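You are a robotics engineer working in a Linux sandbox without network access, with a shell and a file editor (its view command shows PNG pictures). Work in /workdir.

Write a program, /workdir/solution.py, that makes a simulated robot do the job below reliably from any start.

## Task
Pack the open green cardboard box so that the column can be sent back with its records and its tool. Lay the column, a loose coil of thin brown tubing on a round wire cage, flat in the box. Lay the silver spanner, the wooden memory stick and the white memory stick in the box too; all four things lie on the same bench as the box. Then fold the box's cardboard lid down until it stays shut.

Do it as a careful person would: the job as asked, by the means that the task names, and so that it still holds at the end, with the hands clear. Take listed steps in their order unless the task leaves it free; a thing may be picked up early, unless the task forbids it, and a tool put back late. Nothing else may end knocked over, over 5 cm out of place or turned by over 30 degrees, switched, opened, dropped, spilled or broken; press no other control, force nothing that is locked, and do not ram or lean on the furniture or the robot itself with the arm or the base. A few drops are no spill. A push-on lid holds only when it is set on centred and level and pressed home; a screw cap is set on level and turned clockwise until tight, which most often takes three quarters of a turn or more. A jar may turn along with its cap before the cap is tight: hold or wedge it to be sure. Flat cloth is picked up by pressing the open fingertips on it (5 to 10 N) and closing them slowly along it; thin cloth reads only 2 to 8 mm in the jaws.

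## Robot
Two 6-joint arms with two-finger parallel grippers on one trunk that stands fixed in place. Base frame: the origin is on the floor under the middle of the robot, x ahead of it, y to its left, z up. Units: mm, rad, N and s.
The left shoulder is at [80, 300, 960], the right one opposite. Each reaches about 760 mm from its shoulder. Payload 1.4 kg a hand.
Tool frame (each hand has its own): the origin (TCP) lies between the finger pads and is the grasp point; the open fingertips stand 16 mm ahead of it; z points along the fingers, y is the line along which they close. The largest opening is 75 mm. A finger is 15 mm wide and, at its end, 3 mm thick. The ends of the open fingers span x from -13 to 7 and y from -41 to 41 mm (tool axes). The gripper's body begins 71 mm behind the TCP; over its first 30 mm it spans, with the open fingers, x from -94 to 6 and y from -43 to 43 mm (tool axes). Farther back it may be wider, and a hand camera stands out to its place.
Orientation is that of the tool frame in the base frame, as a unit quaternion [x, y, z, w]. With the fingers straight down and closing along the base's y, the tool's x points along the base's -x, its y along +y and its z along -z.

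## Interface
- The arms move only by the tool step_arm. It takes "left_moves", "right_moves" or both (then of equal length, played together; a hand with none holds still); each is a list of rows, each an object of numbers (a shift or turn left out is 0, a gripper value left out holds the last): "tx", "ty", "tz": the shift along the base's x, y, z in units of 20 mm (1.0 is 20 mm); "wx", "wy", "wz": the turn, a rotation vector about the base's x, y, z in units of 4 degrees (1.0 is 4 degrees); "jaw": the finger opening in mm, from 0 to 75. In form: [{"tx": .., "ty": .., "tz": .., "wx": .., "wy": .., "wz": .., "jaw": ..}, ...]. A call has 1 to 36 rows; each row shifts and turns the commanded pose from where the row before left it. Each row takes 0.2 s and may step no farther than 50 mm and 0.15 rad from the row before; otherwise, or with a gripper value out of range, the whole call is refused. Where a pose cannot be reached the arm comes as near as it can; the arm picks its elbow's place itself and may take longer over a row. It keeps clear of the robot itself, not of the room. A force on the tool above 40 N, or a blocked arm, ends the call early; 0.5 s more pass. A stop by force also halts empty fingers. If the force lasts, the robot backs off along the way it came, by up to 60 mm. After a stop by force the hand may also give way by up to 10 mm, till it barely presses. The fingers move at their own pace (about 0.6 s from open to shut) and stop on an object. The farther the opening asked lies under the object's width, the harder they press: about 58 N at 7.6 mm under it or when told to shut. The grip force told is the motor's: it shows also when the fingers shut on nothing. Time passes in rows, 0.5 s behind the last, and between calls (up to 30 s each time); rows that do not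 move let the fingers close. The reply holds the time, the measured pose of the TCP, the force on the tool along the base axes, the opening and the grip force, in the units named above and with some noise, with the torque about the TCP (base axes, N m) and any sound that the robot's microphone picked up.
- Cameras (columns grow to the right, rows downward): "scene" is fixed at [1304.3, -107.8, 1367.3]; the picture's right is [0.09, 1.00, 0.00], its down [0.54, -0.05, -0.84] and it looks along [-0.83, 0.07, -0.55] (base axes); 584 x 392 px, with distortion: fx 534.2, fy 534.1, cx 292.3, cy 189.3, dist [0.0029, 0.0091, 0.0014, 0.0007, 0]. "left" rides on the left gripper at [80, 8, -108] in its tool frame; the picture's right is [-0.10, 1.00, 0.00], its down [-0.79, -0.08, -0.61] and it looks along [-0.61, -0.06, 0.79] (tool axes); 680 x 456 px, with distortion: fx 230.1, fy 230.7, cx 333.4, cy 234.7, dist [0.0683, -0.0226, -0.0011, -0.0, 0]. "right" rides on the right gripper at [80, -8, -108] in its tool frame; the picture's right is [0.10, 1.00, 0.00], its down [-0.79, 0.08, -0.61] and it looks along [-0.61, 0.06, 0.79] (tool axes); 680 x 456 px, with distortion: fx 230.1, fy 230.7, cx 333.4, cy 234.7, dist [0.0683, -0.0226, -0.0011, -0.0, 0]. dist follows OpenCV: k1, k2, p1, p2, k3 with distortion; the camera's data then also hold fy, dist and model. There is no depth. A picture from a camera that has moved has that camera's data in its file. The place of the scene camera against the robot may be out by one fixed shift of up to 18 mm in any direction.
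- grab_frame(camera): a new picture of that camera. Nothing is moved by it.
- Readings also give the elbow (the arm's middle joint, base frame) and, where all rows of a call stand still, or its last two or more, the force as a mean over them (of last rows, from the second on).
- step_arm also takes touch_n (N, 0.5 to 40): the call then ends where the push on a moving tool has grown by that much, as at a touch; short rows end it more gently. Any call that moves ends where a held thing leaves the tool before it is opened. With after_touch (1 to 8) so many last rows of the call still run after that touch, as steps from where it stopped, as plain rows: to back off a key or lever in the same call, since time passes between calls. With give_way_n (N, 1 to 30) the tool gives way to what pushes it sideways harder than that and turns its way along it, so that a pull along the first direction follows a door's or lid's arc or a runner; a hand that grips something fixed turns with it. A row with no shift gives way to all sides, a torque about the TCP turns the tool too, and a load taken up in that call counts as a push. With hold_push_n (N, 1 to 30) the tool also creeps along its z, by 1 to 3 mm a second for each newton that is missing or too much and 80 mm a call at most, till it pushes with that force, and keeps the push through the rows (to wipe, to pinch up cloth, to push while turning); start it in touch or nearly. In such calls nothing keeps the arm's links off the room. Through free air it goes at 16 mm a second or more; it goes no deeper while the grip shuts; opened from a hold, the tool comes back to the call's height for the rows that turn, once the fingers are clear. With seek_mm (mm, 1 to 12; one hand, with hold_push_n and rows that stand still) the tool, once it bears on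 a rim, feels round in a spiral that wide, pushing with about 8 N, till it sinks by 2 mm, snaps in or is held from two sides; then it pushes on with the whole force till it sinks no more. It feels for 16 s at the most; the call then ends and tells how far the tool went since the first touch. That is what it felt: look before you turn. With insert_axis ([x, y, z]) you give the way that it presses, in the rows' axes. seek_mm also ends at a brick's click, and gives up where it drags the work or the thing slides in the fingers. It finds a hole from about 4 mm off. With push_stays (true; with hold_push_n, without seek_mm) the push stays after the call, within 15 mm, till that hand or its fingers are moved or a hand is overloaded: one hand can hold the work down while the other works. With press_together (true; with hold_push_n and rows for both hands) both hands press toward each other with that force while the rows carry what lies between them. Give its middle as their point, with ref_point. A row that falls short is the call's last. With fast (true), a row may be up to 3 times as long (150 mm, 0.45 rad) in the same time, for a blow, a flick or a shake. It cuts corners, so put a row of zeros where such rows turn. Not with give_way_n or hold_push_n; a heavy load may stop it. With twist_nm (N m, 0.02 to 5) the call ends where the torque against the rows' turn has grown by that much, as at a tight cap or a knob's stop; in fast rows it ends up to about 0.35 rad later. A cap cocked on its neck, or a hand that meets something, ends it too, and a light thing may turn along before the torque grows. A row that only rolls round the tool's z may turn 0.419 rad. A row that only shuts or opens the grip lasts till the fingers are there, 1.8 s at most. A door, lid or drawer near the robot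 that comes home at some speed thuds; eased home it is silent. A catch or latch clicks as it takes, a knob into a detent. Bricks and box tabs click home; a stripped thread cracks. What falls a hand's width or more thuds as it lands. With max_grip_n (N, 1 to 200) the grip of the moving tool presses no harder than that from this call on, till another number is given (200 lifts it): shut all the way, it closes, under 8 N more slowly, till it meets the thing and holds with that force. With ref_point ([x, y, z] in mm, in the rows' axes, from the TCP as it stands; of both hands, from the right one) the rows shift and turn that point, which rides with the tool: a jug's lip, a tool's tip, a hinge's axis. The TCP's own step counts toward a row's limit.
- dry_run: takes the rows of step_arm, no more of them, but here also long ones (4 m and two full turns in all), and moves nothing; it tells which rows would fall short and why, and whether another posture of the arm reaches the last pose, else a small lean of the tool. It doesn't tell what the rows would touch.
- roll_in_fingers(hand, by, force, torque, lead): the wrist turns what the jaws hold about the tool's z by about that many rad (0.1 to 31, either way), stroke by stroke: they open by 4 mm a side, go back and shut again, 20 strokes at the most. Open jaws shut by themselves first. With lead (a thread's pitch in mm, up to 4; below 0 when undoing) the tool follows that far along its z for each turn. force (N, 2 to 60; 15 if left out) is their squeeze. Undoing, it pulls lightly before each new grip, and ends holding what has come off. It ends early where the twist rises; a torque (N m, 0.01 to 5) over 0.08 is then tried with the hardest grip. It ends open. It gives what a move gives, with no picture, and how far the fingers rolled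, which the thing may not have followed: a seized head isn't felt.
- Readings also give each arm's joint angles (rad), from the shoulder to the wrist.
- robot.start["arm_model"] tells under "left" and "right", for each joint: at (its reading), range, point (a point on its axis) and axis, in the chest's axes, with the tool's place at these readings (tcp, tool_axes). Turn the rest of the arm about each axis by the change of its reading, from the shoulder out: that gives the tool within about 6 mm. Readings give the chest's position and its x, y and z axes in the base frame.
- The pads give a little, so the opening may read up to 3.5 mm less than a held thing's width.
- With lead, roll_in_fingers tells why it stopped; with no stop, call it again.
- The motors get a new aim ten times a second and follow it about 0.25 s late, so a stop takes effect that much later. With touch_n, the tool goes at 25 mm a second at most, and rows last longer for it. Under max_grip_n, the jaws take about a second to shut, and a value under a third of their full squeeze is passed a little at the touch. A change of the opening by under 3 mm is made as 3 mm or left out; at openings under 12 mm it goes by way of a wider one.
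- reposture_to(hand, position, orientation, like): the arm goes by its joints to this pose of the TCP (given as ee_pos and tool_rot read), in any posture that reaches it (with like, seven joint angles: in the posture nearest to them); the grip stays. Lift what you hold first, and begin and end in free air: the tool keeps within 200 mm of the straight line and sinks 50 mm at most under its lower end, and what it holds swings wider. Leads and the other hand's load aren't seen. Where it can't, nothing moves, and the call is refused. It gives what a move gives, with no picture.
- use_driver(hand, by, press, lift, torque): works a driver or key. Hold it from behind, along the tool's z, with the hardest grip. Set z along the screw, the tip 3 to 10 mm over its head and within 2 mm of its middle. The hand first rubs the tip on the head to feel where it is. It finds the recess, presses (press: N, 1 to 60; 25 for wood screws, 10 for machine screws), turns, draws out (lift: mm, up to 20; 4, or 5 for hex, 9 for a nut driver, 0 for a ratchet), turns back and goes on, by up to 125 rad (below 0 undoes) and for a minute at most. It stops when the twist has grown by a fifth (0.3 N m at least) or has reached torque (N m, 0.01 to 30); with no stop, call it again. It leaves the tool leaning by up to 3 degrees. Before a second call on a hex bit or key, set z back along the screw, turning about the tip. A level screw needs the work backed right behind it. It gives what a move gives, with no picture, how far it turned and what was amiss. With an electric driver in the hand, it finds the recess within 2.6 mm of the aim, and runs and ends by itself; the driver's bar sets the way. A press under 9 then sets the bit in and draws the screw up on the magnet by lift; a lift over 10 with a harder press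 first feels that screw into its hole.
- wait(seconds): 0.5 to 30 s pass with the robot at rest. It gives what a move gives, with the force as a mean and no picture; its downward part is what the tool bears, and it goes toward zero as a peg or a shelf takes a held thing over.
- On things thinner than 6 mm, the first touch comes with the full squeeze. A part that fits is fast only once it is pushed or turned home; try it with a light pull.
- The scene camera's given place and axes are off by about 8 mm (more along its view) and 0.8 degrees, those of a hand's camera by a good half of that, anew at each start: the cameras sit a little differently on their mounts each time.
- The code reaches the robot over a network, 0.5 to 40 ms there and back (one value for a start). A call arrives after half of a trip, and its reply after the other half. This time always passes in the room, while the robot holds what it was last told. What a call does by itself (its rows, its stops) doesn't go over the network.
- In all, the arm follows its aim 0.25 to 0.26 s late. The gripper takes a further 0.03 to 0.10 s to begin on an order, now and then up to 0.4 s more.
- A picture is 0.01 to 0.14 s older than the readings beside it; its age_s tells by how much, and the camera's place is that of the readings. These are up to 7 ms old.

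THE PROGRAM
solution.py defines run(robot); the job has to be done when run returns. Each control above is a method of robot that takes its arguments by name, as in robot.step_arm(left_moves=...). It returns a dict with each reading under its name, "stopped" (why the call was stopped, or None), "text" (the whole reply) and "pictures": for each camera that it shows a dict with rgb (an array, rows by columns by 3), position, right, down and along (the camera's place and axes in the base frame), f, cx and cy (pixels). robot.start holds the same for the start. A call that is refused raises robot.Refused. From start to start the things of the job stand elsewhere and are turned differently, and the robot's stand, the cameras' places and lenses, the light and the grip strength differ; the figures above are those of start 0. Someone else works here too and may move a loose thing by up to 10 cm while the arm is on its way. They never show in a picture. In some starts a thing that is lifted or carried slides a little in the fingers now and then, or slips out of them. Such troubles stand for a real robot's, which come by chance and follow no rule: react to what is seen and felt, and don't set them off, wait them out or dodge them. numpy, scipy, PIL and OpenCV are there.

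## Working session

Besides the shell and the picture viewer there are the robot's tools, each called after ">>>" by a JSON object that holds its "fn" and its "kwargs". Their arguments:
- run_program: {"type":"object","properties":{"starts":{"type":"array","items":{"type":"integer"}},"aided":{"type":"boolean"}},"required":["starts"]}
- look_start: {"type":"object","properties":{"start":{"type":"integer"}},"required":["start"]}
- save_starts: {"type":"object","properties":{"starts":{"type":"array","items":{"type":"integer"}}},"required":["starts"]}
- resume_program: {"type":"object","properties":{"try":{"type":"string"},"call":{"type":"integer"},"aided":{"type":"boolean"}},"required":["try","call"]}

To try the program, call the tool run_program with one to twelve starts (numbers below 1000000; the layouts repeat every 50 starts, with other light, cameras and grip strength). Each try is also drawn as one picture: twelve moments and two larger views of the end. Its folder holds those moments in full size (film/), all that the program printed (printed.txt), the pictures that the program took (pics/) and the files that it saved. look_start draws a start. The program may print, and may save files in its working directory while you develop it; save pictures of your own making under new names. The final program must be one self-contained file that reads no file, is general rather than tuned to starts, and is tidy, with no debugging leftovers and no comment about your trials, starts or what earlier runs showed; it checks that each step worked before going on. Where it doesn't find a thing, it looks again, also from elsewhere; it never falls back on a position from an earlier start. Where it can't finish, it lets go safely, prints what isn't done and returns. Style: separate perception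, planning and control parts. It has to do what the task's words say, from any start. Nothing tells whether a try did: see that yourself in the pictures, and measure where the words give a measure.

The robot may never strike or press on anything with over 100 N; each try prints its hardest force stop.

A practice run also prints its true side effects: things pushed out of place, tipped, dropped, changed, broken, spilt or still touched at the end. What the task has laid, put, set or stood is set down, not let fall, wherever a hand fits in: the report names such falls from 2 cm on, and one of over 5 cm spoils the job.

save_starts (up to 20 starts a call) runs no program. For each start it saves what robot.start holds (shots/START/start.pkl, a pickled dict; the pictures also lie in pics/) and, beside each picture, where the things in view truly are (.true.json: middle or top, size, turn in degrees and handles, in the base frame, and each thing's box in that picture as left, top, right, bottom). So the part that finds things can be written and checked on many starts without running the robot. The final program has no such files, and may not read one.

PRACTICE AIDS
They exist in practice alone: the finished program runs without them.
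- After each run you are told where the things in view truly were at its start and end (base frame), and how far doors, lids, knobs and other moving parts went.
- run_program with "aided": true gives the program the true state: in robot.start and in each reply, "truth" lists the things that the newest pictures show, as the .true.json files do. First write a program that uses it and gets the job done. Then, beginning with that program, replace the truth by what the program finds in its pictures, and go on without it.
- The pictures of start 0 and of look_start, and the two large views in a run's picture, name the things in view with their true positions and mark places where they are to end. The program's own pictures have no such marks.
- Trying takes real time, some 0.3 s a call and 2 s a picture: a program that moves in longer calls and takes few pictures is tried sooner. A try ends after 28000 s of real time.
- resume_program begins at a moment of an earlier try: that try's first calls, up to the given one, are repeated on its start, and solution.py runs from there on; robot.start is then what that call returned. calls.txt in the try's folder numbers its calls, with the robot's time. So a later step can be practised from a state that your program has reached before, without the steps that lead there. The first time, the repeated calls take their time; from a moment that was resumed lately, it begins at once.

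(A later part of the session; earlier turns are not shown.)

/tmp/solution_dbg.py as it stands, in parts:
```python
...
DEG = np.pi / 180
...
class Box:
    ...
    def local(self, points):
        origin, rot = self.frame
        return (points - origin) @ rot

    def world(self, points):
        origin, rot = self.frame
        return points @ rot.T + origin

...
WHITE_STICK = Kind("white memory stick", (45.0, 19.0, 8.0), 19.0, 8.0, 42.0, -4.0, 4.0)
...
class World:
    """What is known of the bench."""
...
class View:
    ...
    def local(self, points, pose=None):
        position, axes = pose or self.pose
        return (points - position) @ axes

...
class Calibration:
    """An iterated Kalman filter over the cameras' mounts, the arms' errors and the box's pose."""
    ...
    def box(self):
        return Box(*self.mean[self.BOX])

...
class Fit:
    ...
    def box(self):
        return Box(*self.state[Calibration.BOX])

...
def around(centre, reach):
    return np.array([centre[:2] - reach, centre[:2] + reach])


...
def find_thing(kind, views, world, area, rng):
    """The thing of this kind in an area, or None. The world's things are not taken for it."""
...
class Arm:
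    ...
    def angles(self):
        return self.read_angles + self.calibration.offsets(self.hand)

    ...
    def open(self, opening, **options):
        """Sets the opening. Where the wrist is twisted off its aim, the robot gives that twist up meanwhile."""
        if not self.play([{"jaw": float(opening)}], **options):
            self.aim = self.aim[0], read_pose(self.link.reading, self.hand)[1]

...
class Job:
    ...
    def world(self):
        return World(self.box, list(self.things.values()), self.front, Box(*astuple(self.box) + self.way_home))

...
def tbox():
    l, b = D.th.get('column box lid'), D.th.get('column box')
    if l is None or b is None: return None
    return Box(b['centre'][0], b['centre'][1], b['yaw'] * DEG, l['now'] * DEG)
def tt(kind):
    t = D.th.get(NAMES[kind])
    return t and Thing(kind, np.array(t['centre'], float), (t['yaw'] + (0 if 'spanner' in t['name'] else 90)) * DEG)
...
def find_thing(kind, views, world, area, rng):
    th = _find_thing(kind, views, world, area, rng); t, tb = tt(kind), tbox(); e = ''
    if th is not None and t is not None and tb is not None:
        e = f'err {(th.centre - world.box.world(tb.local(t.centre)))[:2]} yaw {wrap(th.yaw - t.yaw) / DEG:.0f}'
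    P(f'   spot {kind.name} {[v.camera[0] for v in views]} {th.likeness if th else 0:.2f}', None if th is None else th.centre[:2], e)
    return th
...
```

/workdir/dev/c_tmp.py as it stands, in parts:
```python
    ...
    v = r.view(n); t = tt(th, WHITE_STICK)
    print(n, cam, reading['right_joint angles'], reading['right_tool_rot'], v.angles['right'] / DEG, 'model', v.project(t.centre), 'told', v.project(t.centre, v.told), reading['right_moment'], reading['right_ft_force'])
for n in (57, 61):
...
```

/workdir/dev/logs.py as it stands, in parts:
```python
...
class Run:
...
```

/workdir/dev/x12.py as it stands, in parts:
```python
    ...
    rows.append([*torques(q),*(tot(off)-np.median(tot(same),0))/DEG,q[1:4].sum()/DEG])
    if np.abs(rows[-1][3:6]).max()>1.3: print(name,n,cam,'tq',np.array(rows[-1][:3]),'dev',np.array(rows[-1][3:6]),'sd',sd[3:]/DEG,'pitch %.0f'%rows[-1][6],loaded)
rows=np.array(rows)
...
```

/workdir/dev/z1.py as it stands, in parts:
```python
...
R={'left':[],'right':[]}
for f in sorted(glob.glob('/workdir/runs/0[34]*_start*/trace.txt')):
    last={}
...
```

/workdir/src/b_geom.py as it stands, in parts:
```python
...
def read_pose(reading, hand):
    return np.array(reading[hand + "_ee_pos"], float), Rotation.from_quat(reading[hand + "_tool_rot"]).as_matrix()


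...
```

```bash
cd /workdir/dev; cat > z2.py <<'E'
from logs import *
import re,os
np.set_printoptions(precision=2,suppress=True,linewidth=200)
rows=[]
for f in sorted(glob.glob('/workdir/runs/0[34]*_start*/trace.txt')):
    name=f.split('/')[-2]
    if not os.path.exists(f.replace('trace.txt','log.pkl')): continue
    try: log,start=pickle.load(open(f.replace('trace.txt','log.pkl'),'rb'))
    except Exception as e: print(name,e); continue
    for l in open(f):
        m=re.search(r"p(\d+)\]\s+spot (.*) \['([lr])'\] ([\d.]+) \[[^\]]*\] err \[([^\]]*)\]",l)
        if not m: continue
        n=int(m.group(1));cam,pic,reading,th,mean,cov,loads,things=log[n-1]
        e=np.array([float(x) for x in m.group(5).split()])
        rows.append((name,n,cam,m.group(2),float(m.group(4)),e,np.array(reading[cam+'_joint angles']),mean[Calibration.ARM[cam]][:6]/DEG,np.array(reading[cam+'_tool_rot']),np.array(reading[cam+'_ft_force'])))
pickle.dump(rows,open('z2.pkl','wb'))
print(len(rows),np.percentile([np.linalg.norm(r[5]) for r in rows],[50,90,95,99]))
for r in rows:
    if np.linalg.norm(r[5])>12: print(r[0],r[1],r[2],r[3][:6],r[4],r[5],r[6],'pitch %.0f'%((r[6][1]+r[6][3]+r[6][4])/DEG),'off',r[7][3:])
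E
OMP_NUM_THREADS=1 python z2.py
```

```text
672 [ 3.41  6.98  9.53 48.26]
035_start128 45 right wooden 0.97 [ -6.3 -14.5] [ 0.13  0.19  0.    2.14  0.49  1.32 -0.73] pitch 162 off [ 0.68  1.15 -0.61]
035_start136 40 right spanne 0.75 [-21.8  -6.9] [-0.02  1.13  0.    0.61  0.79  1.68 -0.68] pitch 145 off [-3.82  1.55  1.67]
036_start153 23 right spanne 0.86 [ 184.4 -871.8] [-0.25  0.56  0.    1.65  0.62  1.24 -1.86] pitch 162 off [-0.52 -0.84  0.72]
036_start153 28 right wooden 0.97 [  94.2 -479.9] [ 0.06  0.51  0.    1.69  0.6   0.96 -1.85] pitch 161 off [-0.89 -0.51  0.83]
036_start162 17 left white  0.36 [314.2 724.4] [-0.28  0.72  0.    1.51  0.46  1.24 -1.84] pitch 154 off [ 1.6 -1.   1.6]
036_start162 19 left white  0.37 [318.8 725.6] [-0.28  0.75  0.    1.48  0.42  1.18 -1.8 ] pitch 151 off [ 1.61 -1.01  1.61]
036_start162 65 left white  0.4 [322.6 726.5] [-0.29  0.74  0.    1.49  0.38  1.16 -1.76] pitch 150 off [ 1.8  -0.59  1.94]
036_start162 67 left white  0.37 [320.7 725.8] [-0.29  0.76  0.    1.48  0.37  1.14 -1.78] pitch 150 off [ 1.8  -0.63  1.94]
039_start169 47 right wooden 0.97 [-2.7 13.1] [-0.01  0.55  0.    1.67  0.87  1.6   1.8 ] pitch 178 off [ 1.19 -0.67 -1.4 ]
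039_start169 51 right wooden 0.92 [-2.3 12.1] [-0.01  0.55  0.    1.66  0.9   1.62  1.72] pitch 178 off [ 0.76 -0.65 -1.12]
039_start171 35 right spanne 0.78 [13.7 -1.2] [0.04 0.9  0.   1.03 1.03 1.63 0.61] pitch 169 off [1.53 2.61 2.03]
039_start175 43 right wooden 0.95 [-12.4  -8.9] [-0.1   0.36  0.    1.92  0.23  0.98  0.27] pitch 144 off [0.64 2.08 0.67]
039_start177 29 right spanne 0.57 [18.9 -1.5] [0.01 1.11 0.   0.67 1.14 1.61 0.18] pitch 167 off [ 4.45 -0.35 -0.63]
039_start178 41 right wooden 0.95 [ -3.8 -15.6] [-0.    0.11  0.    2.21  0.41  1.14 -0.97] pitch 157 off [ 0.82  1.43 -0.51]
040_start182 66 right white  0.86 [ 11.2 -10.6] [-0.21  1.16  0.    0.6   1.31  1.81  0.98] pitch 176 off [-5.09  2.26  0.24]
040_start185 47 right spanne 0.65 [-27.5 -11.8] [-0.12  1.13  0.    0.63  1.36  1.35 -1.59] pitch 179 off [-4.4   1.68  1.92]
040_start185 60 right spanne 0.54 [-26.5 -11.3] [-0.11  1.11  0.    0.65  1.35  1.4  -1.54] pitch 179 off [-4.49  1.77  1.87]
040_start189 69 right white  0.44 [20.3 -1.4] [-0.09  0.87  0.    1.12  0.87  1.56 -1.67] pitch 164 off [-2.15 -1.77 -1.82]
040_start201 66 left wooden 0.93 [16.  -1.5] [0.39 0.96 0.   0.89 0.72 1.87 0.13] pitch 147 off [ 1.8  -2.95  3.58]
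043_start232 58 right white  0.55 [-22.5  12.1] [-0.2   1.16  0.    0.64  1.31  1.79  0.93] pitch 178 off [-5.54  2.06  0.86]
043_start232 65 right white  0.54 [-25.5  12.2] [-0.21  1.16  0.    0.62  1.38  1.83  1.04] pitch 181 off [-5.56  2.12  0.84]
043_start232 81 right white  0.42 [-51.2  31.7] [-0.19  1.26  0.    0.44  1.4   1.84  0.96] pitch 178 off [-5.64  2.12  0.81]
043_start232 88 right white  0.44 [-26.  -11.4] [-0.1   1.19  0.    0.57  1.4   1.37 -1.77] pitch 181 off [-5.65  2.17  0.81]
043_start232 97 right white  0.46 [-39.  19.] [-0.21  1.26  0.    0.41  1.49  1.86  1.04] pitch 181 off [-5.66  2.14  0.81]
043_start232 104 right white  0.74 [-13.7  -5.9] [-0.08  1.1   0.    0.8   1.28  1.52 -1.79] pitch 182 off [-5.27  2.08  0.59]
043_start235 46 right wooden 0.95 [ -1.2 -14.9] [ 0.21  0.37  0.    1.85  0.76  1.05 -1.28] pitch 171 off [-4.06  1.73  2.41]
```

```bash
cd /workdir/dev; cat > z3.py <<'E'
import pickle,numpy as np
np.set_printoptions(precision=2,suppress=True,linewidth=200)
DEG=np.pi/180
rows=pickle.load(open('z2.pkl','rb'))
out=[]
for r in rows:
    q=r[6];pitch=(q[1]+q[3]+q[4])/DEG
    if np.linalg.norm(r[5])>80: continue
    az=q[0]
    rad=r[5]@[np.cos(az),np.sin(az)]
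    out.append((pitch,r[0],r[1],r[2],r[3][:6],rad,r[5]@[-np.sin(az),np.cos(az)],r[7][3],q))
out.sort(key=lambda o:o[0])
print(np.histogram([o[0] for o in out],[100,130,140,150,160,170,175,180,185,190,200,250]))
for o in out:
    if o[0]>174: print('%.0f %s %d %s %s rad %.0f tan %.0f off %.1f'%o[:8],o[8][[1,3,4,5,6]])
E
python z3.py
```

```text
(array([  3,  45,  95, 178, 165,  66,  60,  45,   6,   3,   0]), array([100, 130, 140, 150, 160, 170, 175, 180, 185, 190, 200, 250]))
174 040_start186 79 right white  rad -2 tan -2 off -2.8 [1.12 0.68 1.24 1.73 0.68]
174 035_start139 29 right spanne rad -6 tan -4 off -2.8 [ 0.74  1.35  0.96  1.6  -0.11]
174 043_start229 55 right white  rad -3 tan -2 off 0.6 [ 0.59  1.59  0.85  1.42 -0.98]
174 036_start152 55 right spanne rad 3 tan 4 off 3.6 [ 0.82  1.07  1.16  1.08 -1.04]
175 043_start235 41 right spanne rad 1 tan -4 off -4.0 [ 1.08  0.64  1.33  1.33 -1.76]
175 043_start182 32 right spanne rad -0 tan -3 off -6.7 [ 0.64  1.5   0.91  1.44 -0.54]
175 035_start128 17 left column rad -1 tan 1 off 3.4 [ 0.56  1.55  0.94  1.38 -1.75]
175 036_start161 19 left column rad -2 tan -2 off 1.0 [1.06 0.66 1.33 1.72 1.44]
175 036_start139 53 right white  rad -3 tan -1 off -2.1 [ 1.17  0.62  1.26  1.59 -0.05]
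175 036_start150 53 right white  rad -3 tan -3 off -0.6 [1.08 0.79 1.19 1.63 0.17]
175 038_start163 76 right white  rad -5 tan -3 off 1.5 [0.78 1.31 0.97 1.54 0.16]
175 038_start165 36 right spanne rad 1 tan 4 off -1.6 [ 0.91  1.02  1.13  1.39 -1.15]
175 038_start253 53 right white  rad -2 tan 2 off -0.3 [0.73 1.38 0.95 1.74 0.97]
175 036_start156 65 right white  rad -2 tan -1 off -3.0 [0.65 1.52 0.89 1.69 0.68]
175 036_start160 30 left column rad -1 tan -0 off -1.6 [ 0.98  0.79  1.29  1.29 -1.76]
176 036_start159 32 right spanne rad 1 tan -4 off 0.5 [ 0.89  1.06  1.12  1.41 -1.2 ]
176 038_start168 50 right wooden rad 3 tan -4 off 3.0 [ 0.66  1.37  1.04  0.99 -1.71]
176 040_start184 56 right white  rad -1 tan -3 off 5.1 [ 0.53  1.73  0.81  1.54 -0.6 ]
176 035_start138 56 right white  rad 1 tan -1 off 0.7 [0.94 1.04 1.09 1.59 0.15]
176 040_start201 71 right white  rad -2 tan -0 off 0.1 [ 0.64  1.52  0.9   1.25 -1.35]
176 035_start108 65 right white  rad -3 tan -0 off 5.8 [0.55 1.69 0.83 1.62 1.57]
176 036_start154 34 right spanne rad 6 tan 1 off -2.4 [ 1.1   0.65  1.32  1.29 -1.14]
176 040_start182 66 right white  rad 13 tan -8 off -5.1 [1.16 0.6  1.31 1.81 0.98]
176 043_start303 55 right white  rad -2 tan -0 off -0.0 [0.76 1.33 0.99 1.67 0.89]
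176 036_start154 58 right white  rad 5 tan -1 off -1.5 [ 0.91  1.09  1.07  1.48 -0.33]
176 036_start156 53 right wooden rad 2 tan -2 off -3.3 [1.16 0.65 1.26 1.66 0.76]
176 039_start169 35 right spanne rad -0 tan 4 off 1.1 [ 0.77  1.26  1.04  1.49 -1.55]
176 035_start139 46 right spanne rad 5 tan -3 off -2.7 [ 1.01  0.85  1.22  1.57 -0.34]
176 038_start165 21 left column rad 2 tan 4 off 3.3 [ 0.53  1.68  0.87  1.64 -1.45]
177 036_start162 76 right white  rad -3 tan 0 off 0.3 [ 0.36  2.02  0.69  0.98 -0.3 ]
177 035_start131 70 right white  rad 0 tan -2 off 1.8 [0.94 0.85 1.29 1.86 0.21]
177 043_start239 43 right wooden rad -3 tan 0 off -2.0 [ 0.74  1.43  0.91  2.21 -0.24]
177 036_start151 50 right wooden rad -3 tan -4 off 0.5 [ 0.67  1.43  0.98  1.12 -1.24]
177 038_start153 19 left column rad -0 tan 2 off 0.2 [ 0.27  1.98  0.84  1.28 -1.65]
177 038_start164 54 right wooden rad -4 tan 0 off 4.3 [0.31 2.05 0.73 1.76 0.97]
177 043_start239 29 right spanne rad -5 tan 0 off -2.3 [ 0.84  1.26  0.99  1.98 -0.2 ]
177 035_start137 32 right spanne rad 3 tan -1 off 3.9 [ 1.14  0.64  1.31  1.52 -0.94]
177 035_start134 44 right wooden rad -5 tan -1 off 4.4 [0.48 1.81 0.8  1.54 0.53]
177 038_start168 48 right wooden rad -1 tan -4 off 3.0 [1.02 0.8  1.28 2.11 0.4 ]
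178 035_start120 49 right spanne rad 2 tan -5 off -5.5 [ 1.03  0.72  1.35  1.42 -1.79]
178 039_start169 47 right wooden rad -3 tan 13 off 1.2 [0.55 1.67 0.87 1.6  1.8 ]
178 043_start232 81 right white  rad -56 tan 21 off -5.6 [1.26 0.44 1.4  1.84 0.96]
178 038_start164 66 right white  rad -3 tan -1 off 3.9 [0.41 1.92 0.77 1.59 1.52]
178 038_start303 62 right white  rad -1 tan 1 off -0.4 [0.77 1.32 1.01 1.7  0.81]
178 043_start182 39 right spanne rad 4 tan 0 off -6.1 [ 0.89  1.04  1.17  1.27 -1.09]
178 043_start139 66 right white  rad -3 tan -1 off -1.9 [ 1.16  0.68  1.27  1.57 -0.09]
178 038_start165 17 left column rad -2 tan 2 off 3.3 [ 0.58  1.61  0.91  1.63 -1.26]
178 043_start236 71 right white  rad -1 tan -1 off -3.6 [1.16 0.59 1.35 1.68 0.75]
178 040_start187 32 right spanne rad 3 tan 1 off 3.1 [ 1.12  0.67  1.32  1.53 -0.98]
178 035_start120 73 right white  rad 2 tan 4 off -5.2 [ 1.06  0.71  1.34  1.17 -1.37]
178 038_start153 55 right white  rad -3 tan 1 off -0.1 [0.75 1.37 0.98 1.7  0.97]
178 039_start169 51 right wooden rad -2 tan 12 off 0.8 [0.55 1.66 0.9  1.62 1.72]
178 040_start185 38 right spanne rad -3 tan 3 off -4.4 [0.92 0.86 1.33 1.32 0.19]
178 036_start160 53 right wooden rad -5 tan -4 off -1.4 [ 0.84  1.21  1.06  1.49 -0.38]
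178 038_start166 37 right spanne rad 7 tan -6 off 3.3 [ 1.12  0.67  1.32  1.47 -1.31]
178 039_start180 53 right white  rad 0 tan -1 off -2.1 [ 1.13  0.73  1.26  1.79 -0.63]
178 036_start160 41 right spanne rad 1 tan -4 off -1.4 [1.15 0.64 1.33 1.56 0.24]
178 043_start232 58 right white  rad -24 tan 7 off -5.5 [1.16 0.64 1.31 1.79 0.93]
178 038_start167 38 right spanne rad 1 tan 1 off -0.2 [0.7  1.42 0.99 1.51 1.78]
179 040_start185 60 right spanne rad -25 tan -14 off -4.5 [ 1.11  0.65  1.35  1.4  -1.54]
179 040_start185 47 right spanne rad -26 tan -15 off -4.4 [ 1.13  0.63  1.36  1.35 -1.59]
179 040_start181 37 right spanne rad 6 tan -1 off 1.5 [ 0.79  1.28  1.07  1.63 -0.02]
179 038_start168 21 left column rad 3 tan 1 off -0.2 [ 0.45  1.81  0.87  1.52 -1.18]
179 039_start173 32 right spanne rad 1 tan -2 off -1.7 [ 1.14  0.66  1.33  1.73 -1.6 ]
179 040_start182 54 right wooden rad -1 tan -4 off -5.3 [ 0.52  1.67  0.95  1.   -1.43]
180 038_start211 41 right wooden rad 2 tan -4 off -1.0 [ 1.05  0.89  1.2   1.8  -0.46]
180 035_start136 64 right white  rad 3 tan -3 off -3.5 [1.18 0.6  1.36 1.71 0.73]
180 040_start184 44 right wooden rad -3 tan -1 off 5.1 [0.53 1.74 0.87 1.5  0.5 ]
180 038_start211 29 right spanne rad 3 tan 1 off -0.2 [ 0.8   1.18  1.15  1.33 -1.57]
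181 038_start211 55 right white  rad -1 tan -0 off -1.2 [0.45 1.86 0.84 1.57 1.55]
181 036_start161 31 right spanne rad 1 tan 3 off -0.5 [0.82 1.19 1.14 1.75 1.53]
181 035_start139 70 right white  rad -1 tan -1 off -2.1 [ 1.17  0.65  1.33  1.54 -0.54]
181 036_start151 62 right white  rad -1 tan -3 off 0.4 [ 0.67  1.54  0.95  1.28 -1.25]
181 038_start163 35 left column rad -1 tan -0 off 0.6 [ 0.94  0.88  1.33  1.15 -0.67]
181 043_start232 65 right white  rad -27 tan 7 off -5.6 [1.16 0.62 1.38 1.83 1.04]
181 043_start232 88 right white  rad -25 tan -14 off -5.6 [ 1.19  0.57  1.4   1.37 -1.77]
181 036_start161 57 right white  rad -2 tan 1 off -0.6 [0.42 1.8  0.94 2.06 1.72]
181 036_start161 43 right wooden rad 0 tan -1 off -0.5 [ 1.05  0.89  1.22  1.81 -0.47]
181 043_start232 97 right white  rad -42 tan 11 off -5.7 [1.26 0.41 1.49 1.86 1.04]
182 039_start174 50 right wooden rad -2 tan -2 off 0.2 [ 0.98  0.85  1.34  1.32 -0.9 ]
182 043_start232 69 right white  rad -4 tan -0 off -5.6 [1.16 0.66 1.35 1.73 0.99]
182 039_start175 55 right white  rad -2 tan 0 off 0.2 [ 0.69  1.5   0.98  1.42 -1.65]
182 039_start178 53 right white  rad 2 tan -3 off 0.8 [0.38 1.96 0.83 1.68 1.75]
182 039_start176 47 right wooden rad -3 tan -1 off 2.4 [0.59 1.64 0.94 1.52 0.89]
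182 038_start168 17 left column rad 2 tan 2 off -0.6 [0.93 0.99 1.25 1.48 1.65]
182 038_start167 23 left column rad -4 tan 2 off 0.6 [ 0.74  1.29  1.14  1.42 -1.72]
182 035_start131 51 right wooden rad -1 tan -2 off 1.7 [0.71 1.37 1.1  1.75 1.77]
182 039_start170 38 right spanne rad -2 tan -4 off -5.5 [ 0.97  0.94  1.27  1.51 -0.87]
182 043_start235 34 right spanne rad 2 tan 1 off -3.7 [ 0.97  0.91  1.3   1.37 -1.45]
182 043_start232 104 right white  rad -13 tan -7 off -5.3 [ 1.1   0.8   1.28  1.52 -1.79]
183 035_start135 32 right spanne rad 1 tan 1 off -4.5 [ 0.99  0.88  1.32  1.38 -1.39]
183 036_start152 72 right white  rad -2 tan -2 off 4.0 [1.12 0.75 1.32 1.54 1.21]
183 040_start185 32 right spanne rad 1 tan 1 off -4.4 [ 1.01  0.84  1.33  1.31 -1.42]
183 040_start187 17 left column rad -1 tan 2 off -3.6 [ 0.4   1.88  0.91  1.57 -1.31]
183 035_start120 66 right white  rad -3 tan -3 off -5.3 [ 0.91  1.1   1.18  1.41 -0.98]
183 039_start180 41 right wooden rad -1 tan -2 off -2.6 [ 0.42  1.9   0.88  1.37 -0.94]
183 043_start185 58 right white  rad -2 tan 0 off -3.8 [ 0.48  1.84  0.87  1.39 -1.07]
183 035_start120 42 right spanne rad 0 tan -4 off -6.0 [ 1.04  0.81  1.35  1.54 -0.89]
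183 043_start139 29 right spanne rad -3 tan -3 off -2.7 [ 1.03  0.84  1.33  1.59 -0.12]
183 035_start128 57 right white  rad 1 tan -2 off 0.7 [0.39 1.94 0.88 1.66 1.82]
184 039_start177 53 right white  rad -1 tan -3 off 4.9 [1.   0.98 1.22 1.56 0.04]
184 040_start185 88 right white  rad -4 tan -1 off -3.9 [ 0.82  1.33  1.06  1.91 -0.32]
184 043_start182 53 right wooden rad -1 tan -5 off -5.4 [ 0.49  1.7   1.02  1.   -1.47]
184 043_start185 32 right spanne rad 2 tan 2 off -4.2 [ 1.    0.87  1.33  1.38 -1.36]
184 035_start137 17 left column rad 1 tan -2 off -3.3 [0.96 0.95 1.3  1.59 1.55]
184 040_start185 64 right spanne rad -1 tan -2 off -4.5 [ 0.98  0.9   1.33  1.39 -1.68]
184 040_start188 46 right wooden rad -1 tan -2 off 1.0 [0.65 1.55 1.   1.52 0.85]
184 043_start235 62 right white  rad -2 tan -1 off -4.1 [ 0.52  1.77  0.92  1.44 -1.  ]
184 040_start185 51 right spanne rad -2 tan -4 off -4.4 [ 0.98  0.9   1.33  1.38 -1.75]
184 040_start185 90 right white  rad -4 tan -0 off -3.9 [ 0.53  1.73  0.95  1.38 -1.02]
184 036_start154 46 right wooden rad 1 tan 1 off -2.1 [0.84 1.29 1.09 1.38 1.69]
185 040_start181 49 right wooden rad -2 tan -2 off 1.6 [0.71 1.42 1.09 1.79 1.82]
185 035_start135 56 right white  rad -5 tan 0 off -3.8 [ 0.56  1.71  0.96  1.52 -0.94]
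185 036_start159 44 right wooden rad 3 tan -3 off 0.5 [ 0.87  1.07  1.29  1.11 -1.78]
186 039_start180 55 right white  rad 1 tan 0 off -2.1 [0.84 1.24 1.16 1.55 0.18]
186 043_start182 51 right wooden rad -2 tan -2 off -5.4 [0.94 0.95 1.34 1.87 0.27]
186 036_start162 78 right white  rad -5 tan 2 off 0.3 [0.2  2.22 0.84 1.59 1.66]
187 040_start182 52 right wooden rad -2 tan -2 off -5.0 [ 0.97  0.96  1.33  1.27 -0.99]
188 036_start161 45 right wooden rad 0 tan -2 off -0.5 [ 0.85  1.25  1.19  1.58 -0.44]
189 039_start180 59 right white  rad 2 tan -0 off -2.5 [0.89 1.17 1.23 1.56 0.17]
191 039_start173 58 right white  rad -1 tan -5 off -1.4 [1.09 0.99 1.26 2.48 0.21]
191 043_start185 56 right white  rad -2 tan -1 off -3.6 [ 0.97  1.03  1.34  1.72 -0.24]
194 038_start166 61 right white  rad 0 tan -5 off 3.3 [ 0.95  1.21  1.22  1.89 -0.73]
```

```bash
cd /workdir; cat > solution.py <<'E'
import time, numpy as np
def run(robot):
    for k in range(12):
        robot.grab_frame(camera='scene')
        r = robot.grab_frame(camera='right'); p = r['pictures']['right']
        print(k, p['position'], p['along'], p['age_s'])
        time.sleep(0.25)
    print(robot.wait(seconds=0.5)['t'])
E
python - <<'E'
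import pickle
log,start=pickle.load(open('/workdir/runs/043_start232/log.pkl','rb')) if 0 else (None,None)
E
cd dev; python - <<'E'
from logs import *
r=Run('043_start232');m=r.start['arm_model']['right']
for k in m: print(k,m[k])
E
```

```text
at [-0.00471, 0.46426, 0.0, 1.60797, 1.05854, 1.56312, -0.00454]
range [[-2.58309, 3.01942], [-1.53589, 2.05949], [0.0, 0.0], [0.03491, 3.05433], [-1.53589, 1.53589], [0.03491, 3.10669], [-2.05949, 2.05949]]
point [[60.0, -300.0, -40.9], [80.0, -300.1, 0.0], [80.0, -300.1, 0.0], [198.2, -300.6, 236.1], [441.9, -301.8, 170.9], [482.2, -302.0, 97.3], [443.0, -301.6, 61.6]]
axis [[0.0, 0.0, 1.0], [0.0048, 1.0, 0.0], [0.0, 0.0, 0.0], [0.0048, 1.0, 0.0], [0.0048, 1.0, 0.0], [-0.9999, 0.0048, -0.0108], [0.0108, 0.0076, -0.9999]]
slides [False, False, False, False, False, False, False]
tcp [400.5, -300.6, -69.8]
tool_axes [[-0.9999, 0.0003, -0.0108], [0.0002, 1.0, 0.0076], [0.0108, 0.0076, -0.9999]]
```

>>> {"fn": "resume_program", "kwargs": {"try": "043_start232", "call": 172, "aided": true}}

```text
start 232: the program ran to its end; ended at 277 s after 25 calls; force stops 0; side effects: column box was pushed out of place; picture: runs/046_start232/film.png
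truly, at the start (base frame, mm): capillary column middle [479.0, 383.0, 767.0], turned -20.0 degrees; column box top [588.0, 25.0, 753.0], turned 20.0 degrees; wooden memory stick middle [392.0, -172.0, 755.0], turned 178.0 degrees; white memory stick middle [569.0, -394.0, 754.0], turned -156.0 degrees; 10 mm spanner middle [473.0, -273.0, 753.0], turned -144.0 degrees; column box lid middle [558.0, 108.0, 955.0], turned to 79.9 degrees (shut 0.0, open 100.0); column box middle [588.0, 25.0, 799.0], turned 20.0 degrees; headspace cap middle [805.0, -260.0, 821.0], turned -90.0 degrees; headspace cap middle [805.0, -364.0, 821.0], turned -90.0 degrees; headspace cap middle [813.0, -312.0, 821.0], turned -90.0 degrees; headspace vial middle [805.0, -260.0, 787.0], turned -90.0 degrees; headspace vial middle [805.0, -364.0, 787.0], turned -90.0 degrees; headspace vial middle [813.0, -312.0, 787.0], turned -90.0 degrees; vial cap middle [804.0, -200.0, 782.0], turned -90.0 degrees; vial cap middle [804.0, -143.0, 782.0], turned -90.0 degrees
truly, at the end (base frame, mm): capillary column middle [599.0, 25.0, 771.0], turned -96.0 degrees; column box top [567.0, 24.0, 753.0], turned -14.0 degrees; wooden memory stick middle [597.0, 17.0, 759.0], turned -81.0 degrees; white memory stick middle [569.0, -394.0, 754.0], turned -156.0 degrees; 10 mm spanner middle [489.0, 24.0, 757.0], turned -105.0 degrees; column box lid middle [588.0, 109.0, 955.0], turned to 79.3 degrees (shut 0.0, open 100.0); headspace cap middle [805.0, -364.0, 821.0], turned -90.0 degrees; headspace vial middle [805.0, -364.0, 787.0], turned -90.0 degrees; lab beaker middle [815.0, -450.0, 797.0], turned -90.0 degrees; headspace cap middle [813.0, -312.0, 821.0], turned -90.0 degrees; headspace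 vial middle [813.0, -312.0, 787.0], turned -90.0 degrees; headspace cap middle [805.0, -260.0, 821.0], turned -90.0 degrees; headspace vial middle [805.0, -260.0, 787.0], turned -90.0 degrees; watch glass middle [815.0, -555.0, 755.0], turned -90.0 degrees; vial cap middle [804.0, -200.0, 782.0], turned -90.0 degrees; vortex switch middle [887.0, -330.0, 788.0], turned to -10.0 degrees (shut -10.0, open 10.0)
truly, parts that move: column box lid turns from 0 (shut) to 100 (open) degrees: 79.9 at the start, 79.3 to 79.9 on the way, 79.3 at the end; vortex switch turns from -10 (shut) to 10 (open) degrees: -10 at the start, -10 to -10 on the way, -10 at the end
0 [ 505.5 -308.4  912.9] [ 0.3032 -0.6885 -0.6589] 0.092
1 [ 508.2 -309.   913.3] [ 0.3165 -0.6908 -0.65  ] 0.105
2 [ 508.2 -309.1  913.1] [ 0.3168 -0.6908 -0.6498] 0.095
3 [ 508.3 -309.   913.1] [ 0.3169 -0.6908 -0.6498] 0.108
4 [ 507.3 -308.7  911.8] [ 0.3118 -0.6898 -0.6534] 0.087
5 [ 507.3 -308.7  911.8] [ 0.3118 -0.6898 -0.6534] 0.1
6 [ 507.3 -308.7  911.7] [ 0.3118 -0.6898 -0.6534] 0.09
7 [ 507.3 -308.7  911.7] [ 0.3118 -0.6898 -0.6534] 0.103
8 [ 507.3 -308.7  911.7] [ 0.3118 -0.6898 -0.6534] 0.105
9 [ 507.3 -308.6  911.7] [ 0.3118 -0.6898 -0.6535] 0.085
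10 [ 507.3 -308.6  911.7] [ 0.3117 -0.6898 -0.6535] 0.108
11 [ 507.3 -308.6  911.7] [ 0.3117 -0.6898 -0.6535] 0.097
277.4
```

```bash
cd /workdir; cp /tmp/solution_dbg.py solution.py; python - <<'E'
import cv2,glob,numpy as np
f=sorted(glob.glob('/workdir/runs/046_start232/pics/*scene.png'))[-12:]
g=sorted(glob.glob('/workdir/runs/046_start232/pics/*right.png'))[-12:]
print(f[0],g[0])
sel=[0,2,3,4,5,11]
top=[cv2.resize(cv2.imread(f[k])[0:290,0:170],None,fx=1.5,fy=1.5,interpolation=cv2.INTER_CUBIC) for k in sel]
bot=[cv2.imread(g[k])[40:260,220:475] for k in sel]
cv2.imwrite('/workdir/view/s.png',np.vstack([np.hstack(top),np.hstack(bot)]))
E
```

```text
/workdir/runs/046_start232/pics/200_scene.png /workdir/runs/046_start232/pics/201_right.png
```

View /workdir/view/s.png

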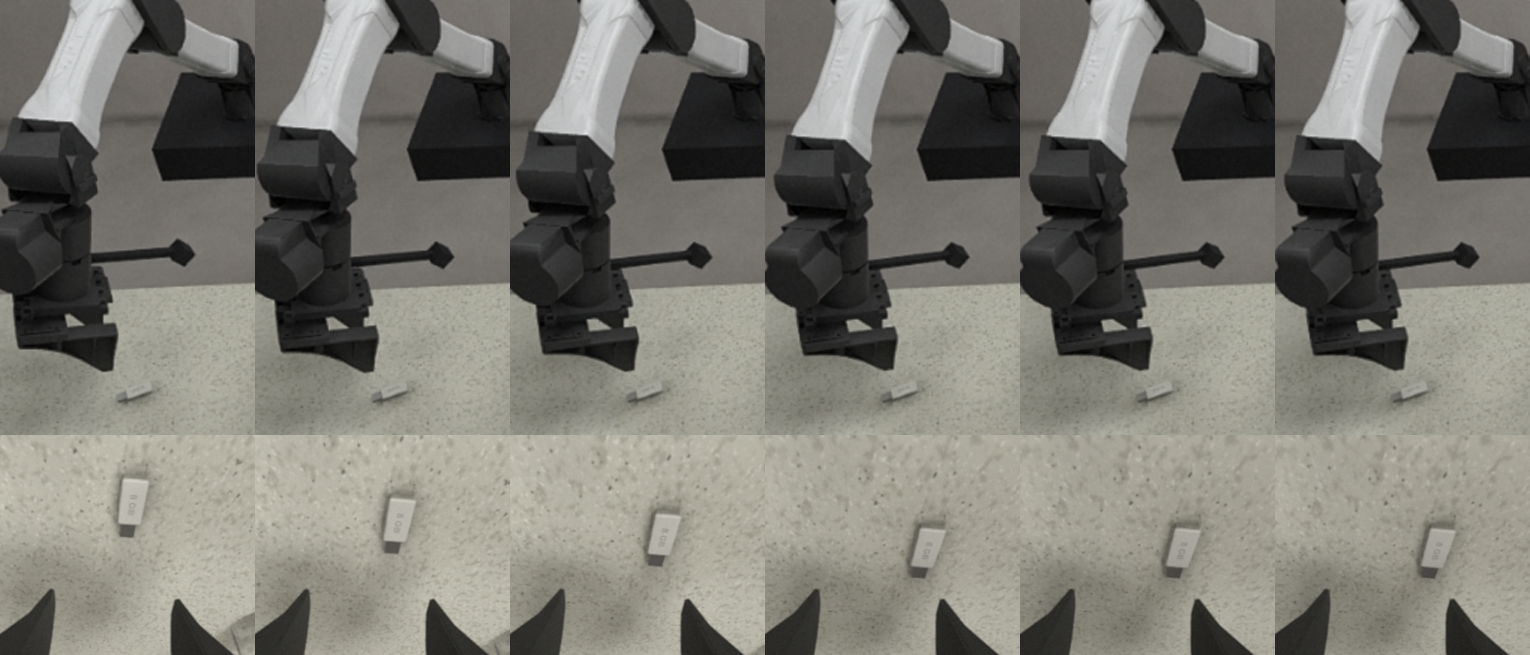

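```bash
cd /workdir; cat > solution.py <<'E'
import time, pickle, numpy as np
def run(robot):
    log = []
    def shot(tag, r):
        p = robot.grab_frame(camera='right')['pictures']['right']
        log.append((tag, p, {k: v for k, v in r.items() if k not in ('pictures', 'text', 'truth')}))
    r = robot.wait(seconds=1.5); shot('start', r)
    d = robot.dry_run(right_moves=[{'tx': 0.25}] * 14); print(d['text'][:900])
    r = robot.step_arm(right_moves=[{'tx': -1.0}] * 3); shot('now', r); shot('late', robot.wait(seconds=1.5))
    for k in range(8):
        r = robot.step_arm(right_moves=[{'tx': 0.5}]); shot('now', r); shot('late', robot.wait(seconds=1.5))
        if 'short' in r['text']: print(k, [l for l in r['text'].split('\n') if 'short' in l])
    for k in range(4):
        r = robot.step_arm(right_moves=[{'tx': -0.5}]); shot('now', r); shot('late', robot.wait(seconds=1.5))
    pickle.dump(log, open('exp.pkl', 'wb'))
E
```

```text
(no output)
```

>>> {"fn": "resume_program", "kwargs": {"try": "043_start232", "call": 172, "aided": true}}

```text
start 232: the program ran to its end; ended at 312 s after 55 calls; force stops 0; side effects: column box was pushed out of place; picture: runs/047_start232/film.png
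truly, at the start (base frame, mm): capillary column middle [479.0, 383.0, 767.0], turned -20.0 degrees; column box top [588.0, 25.0, 753.0], turned 20.0 degrees; wooden memory stick middle [392.0, -172.0, 755.0], turned 178.0 degrees; white memory stick middle [569.0, -394.0, 754.0], turned -156.0 degrees; 10 mm spanner middle [473.0, -273.0, 753.0], turned -144.0 degrees; column box lid middle [558.0, 108.0, 955.0], turned to 79.9 degrees (shut 0.0, open 100.0); column box middle [588.0, 25.0, 799.0], turned 20.0 degrees; headspace cap middle [805.0, -260.0, 821.0], turned -90.0 degrees; headspace cap middle [805.0, -364.0, 821.0], turned -90.0 degrees; headspace cap middle [813.0, -312.0, 821.0], turned -90.0 degrees; headspace vial middle [805.0, -260.0, 787.0], turned -90.0 degrees; headspace vial middle [805.0, -364.0, 787.0], turned -90.0 degrees; headspace vial middle [813.0, -312.0, 787.0], turned -90.0 degrees; vial cap middle [804.0, -200.0, 782.0], turned -90.0 degrees; vial cap middle [804.0, -143.0, 782.0], turned -90.0 degrees
truly, at the end (base frame, mm): capillary column middle [599.0, 25.0, 771.0], turned -96.0 degrees; column box top [567.0, 24.0, 753.0], turned -14.0 degrees; wooden memory stick middle [597.0, 17.0, 759.0], turned -81.0 degrees; white memory stick middle [569.0, -394.0, 754.0], turned -156.0 degrees; 10 mm spanner middle [489.0, 24.0, 757.0], turned -105.0 degrees; column box lid middle [588.0, 109.0, 955.0], turned to 79.3 degrees (shut 0.0, open 100.0); headspace cap middle [805.0, -364.0, 821.0], turned -90.0 degrees; headspace vial middle [805.0, -364.0, 787.0], turned -90.0 degrees; lab beaker middle [815.0, -450.0, 797.0], turned -90.0 degrees; headspace cap middle [813.0, -312.0, 821.0], turned -90.0 degrees; headspace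 vial middle [813.0, -312.0, 787.0], turned -90.0 degrees; headspace cap middle [805.0, -260.0, 821.0], turned -90.0 degrees; headspace vial middle [805.0, -260.0, 787.0], turned -90.0 degrees; watch glass middle [815.0, -555.0, 755.0], turned -90.0 degrees; vial cap middle [804.0, -200.0, 782.0], turned -90.0 degrees; vortex switch middle [887.0, -330.0, 788.0], turned to -10.0 degrees (shut -10.0, open 10.0)
truly, parts that move: column box lid turns from 0 (shut) to 100 (open) degrees: 79.9 at the start, 79.3 to 79.9 on the way, 79.3 at the end; vortex switch turns from -10 (shut) to 10 (open) degrees: -10 at the start, -10 to -10 on the way, -10 at the end
right hand would fall short: row 3, 4, 5, 6, 7, 8, 9, 10, 11, 12, 13, 14 (row 3: joint 4 at its end (1 is at the shoulder); short by 4.0 mm and 0.0 rad; no clear posture reaches the last pose from here; it does with the tool turned by [0.227, -0.454, 0.105] rad about the base axes)
7 ['right hand out of reach, approached as far as the arm can: row 1 (row 1: joint 4 at its end (1 is at the shoulder); short by 9.0 mm and 0.0 rad)']
```

```bash
cd /workdir; cp /tmp/solution_dbg.py solution.py; cd dev; cat > z4.py <<'E'
from logs import *
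np.set_printoptions(precision=2,suppress=True,linewidth=200)
r=Run('043_start232');v=r.view(58);E=r.E
log=pickle.load(open('/workdir/runs/%s/exp.pkl'%sys.argv[1],'rb'))
rng=np.random.default_rng(0)
t=tt(r.th,WHITE_STICK);tb=tbox(r.th);true=E.box.world(tb.local(t.centre))
W=World(E.box,[],340,E.box)
for tag,p,reading in log:
    view=E.view('right',p,reading,{})
    th=find_thing(WHITE_STICK,[view],W,around(true,90),rng)
    print(tag,reading['t'],reading['right_ee_pos'],np.array(reading['right_joint angles'])[[1,3,4]],'mine',view.angles['right'][1:4],reading['right_ft_force'],None if th is None else ((th.centre-true)[:2].round(0),round(th.likeness,2)))
E
OMP_NUM_THREADS=1 python z4.py 047_start232
```

```text
start 275.0 [548.6, -400.7, 823.0] [1.16 0.64 1.29] mine [1.16 0.41 1.53] [5.6, -2.1, 0.9] (array([16., -7.]), np.float64(0.9))
now 276.1 [492.2, -398.2, 820.3] [0.82 1.29 0.96] mine [0.81 1.06 1.2 ] [-1.7, 0.4, -1.0] None
late 278.1 [490.4, -397.7, 824.9] [0.81 1.3  0.97] mine [0.81 1.06 1.21] [-8.9, 2.2, 0.7] (array([10., -7.]), np.float64(0.81))
now 278.9 [499.0, -398.9, 823.1] [0.86 1.21 1.02] mine [0.85 0.98 1.26] [-7.4, 1.2, 0.2] (array([ 6., -5.]), np.float64(0.8))
late 280.9 [499.3, -398.8, 823.3] [0.86 1.21 1.02] mine [0.85 0.98 1.26] [-5.5, 0.4, 0.0] (array([2., 6.]), np.float64(0.8))
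now 281.6 [509.5, -400.0, 822.7] [0.9  1.13 1.05] mine [0.9  0.89 1.29] [-5.7, 0.7, -0.2] (array([2., 8.]), np.float64(0.8))
late 283.6 [509.6, -400.0, 822.8] [0.9  1.13 1.05] mine [0.9  0.89 1.29] [-5.1, 1.6, 0.3] (array([2., 7.]), np.float64(0.78))
now 284.4 [519.4, -401.4, 823.2] [0.95 1.03 1.1 ] mine [0.95 0.8  1.34] [-8.5, 0.1, -0.2] (array([ 8., -4.]), np.float64(0.83))
late 286.4 [519.6, -401.4, 823.4] [0.95 1.03 1.1 ] mine [0.95 0.8  1.34] [-4.1, 0.3, 0.2] (array([ 8., -4.]), np.float64(0.83))
now 287.1 [531.4, -402.3, 825.0] [1.01 0.92 1.15] mine [1.01 0.68 1.39] [-2.7, 0.0, 1.4] (array([ 9., -4.]), np.float64(0.88))
late 289.1 [531.4, -402.2, 825.0] [1.01 0.92 1.15] mine [1.01 0.68 1.39] [-0.4, 0.0, 0.8] (array([ 9., -4.]), np.float64(0.87))
now 289.9 [539.9, -401.3, 822.1] [1.08 0.79 1.22] mine [1.08 0.56 1.45] [1.1, -1.1, 0.9] (array([ 3., -2.]), np.float64(0.83))
late 291.9 [539.7, -401.2, 821.8] [1.08 0.79 1.22] mine [1.08 0.56 1.45] [4.5, -1.4, 1.1] (array([10., -5.]), np.float64(0.88))
now 292.6 [545.4, -400.7, 818.2] [1.17 0.64 1.3 ] mine [1.16 0.41 1.54] [-6.9, -0.3, -0.4] (array([-10.,   4.]), np.float64(0.68))
late 294.6 [546.8, -401.0, 813.7] [1.18 0.64 1.3 ] mine [1.18 0.4  1.53] [9.6, -2.7, 0.3] (array([17., -7.]), np.float64(0.92))
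now 295.4 [555.9, -401.1, 818.0] [1.29 0.4  1.42] mine [1.28 0.19 1.64] [4.1, -1.2, 1.1] (array([-12.,   6.]), np.float64(0.61))
late 297.4 [554.8, -400.7, 809.0] [1.31 0.4  1.41] mine [1.3  0.17 1.64] [9.0, -2.6, -1.4] (array([-26.,  19.]), np.float64(0.42))
now 298.1 [551.8, -399.5, 803.6] [1.36 0.32 1.46] mine [1.35 0.11 1.69] [5.0, -1.2, -3.6] (array([-31.,  23.]), np.float64(0.39))
late 300.1 [556.5, -400.4, 809.3] [1.35 0.33 1.45] mine [1.33 0.11 1.67] [4.4, -2.3, -2.2] (array([28., -5.]), np.float64(0.7))
now 301.4 [556.5, -401.6, 829.1] [1.13 0.67 1.25] mine [1.13 0.44 1.49] [-13.5, 1.6, -1.3] None
late 303.4 [556.8, -401.5, 834.7] [1.13 0.66 1.26] mine [1.12 0.43 1.5 ] [-12.1, 2.3, 2.6] None
now 304.6 [559.1, -402.1, 838.2] [1.04 0.81 1.14] mine [1.03 0.58 1.38] [-9.2, 1.5, -1.6] None
late 306.6 [559.1, -402.1, 838.5] [1.04 0.81 1.14] mine [1.03 0.58 1.38] [-10.3, 2.0, -2.6] (array([ 55., -25.]), np.float64(0.9))
now 307.4 [550.9, -401.2, 834.7] [0.99 0.93 1.08] mine [0.98 0.69 1.32] [1.7, 0.6, -2.3] (array([ 42., -20.]), np.float64(0.93))
late 309.4 [548.9, -400.8, 833.3] [0.99 0.93 1.09] mine [0.98 0.7  1.32] [-3.9, 1.9, -2.1] (array([ 9., -7.]), np.float64(0.85))
now 310.1 [539.6, -399.7, 832.8] [0.94 1.02 1.04] mine [0.94 0.78 1.28] [2.9, -0.3, -1.3] (array([ 7., -7.]), np.float64(0.85))
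late 312.1 [539.5, -399.8, 832.8] [0.94 1.02 1.04] mine [0.94 0.78 1.28] [1.4, 1.0, -0.1] (array([ 7., -6.]), np.float64(0.84))
```

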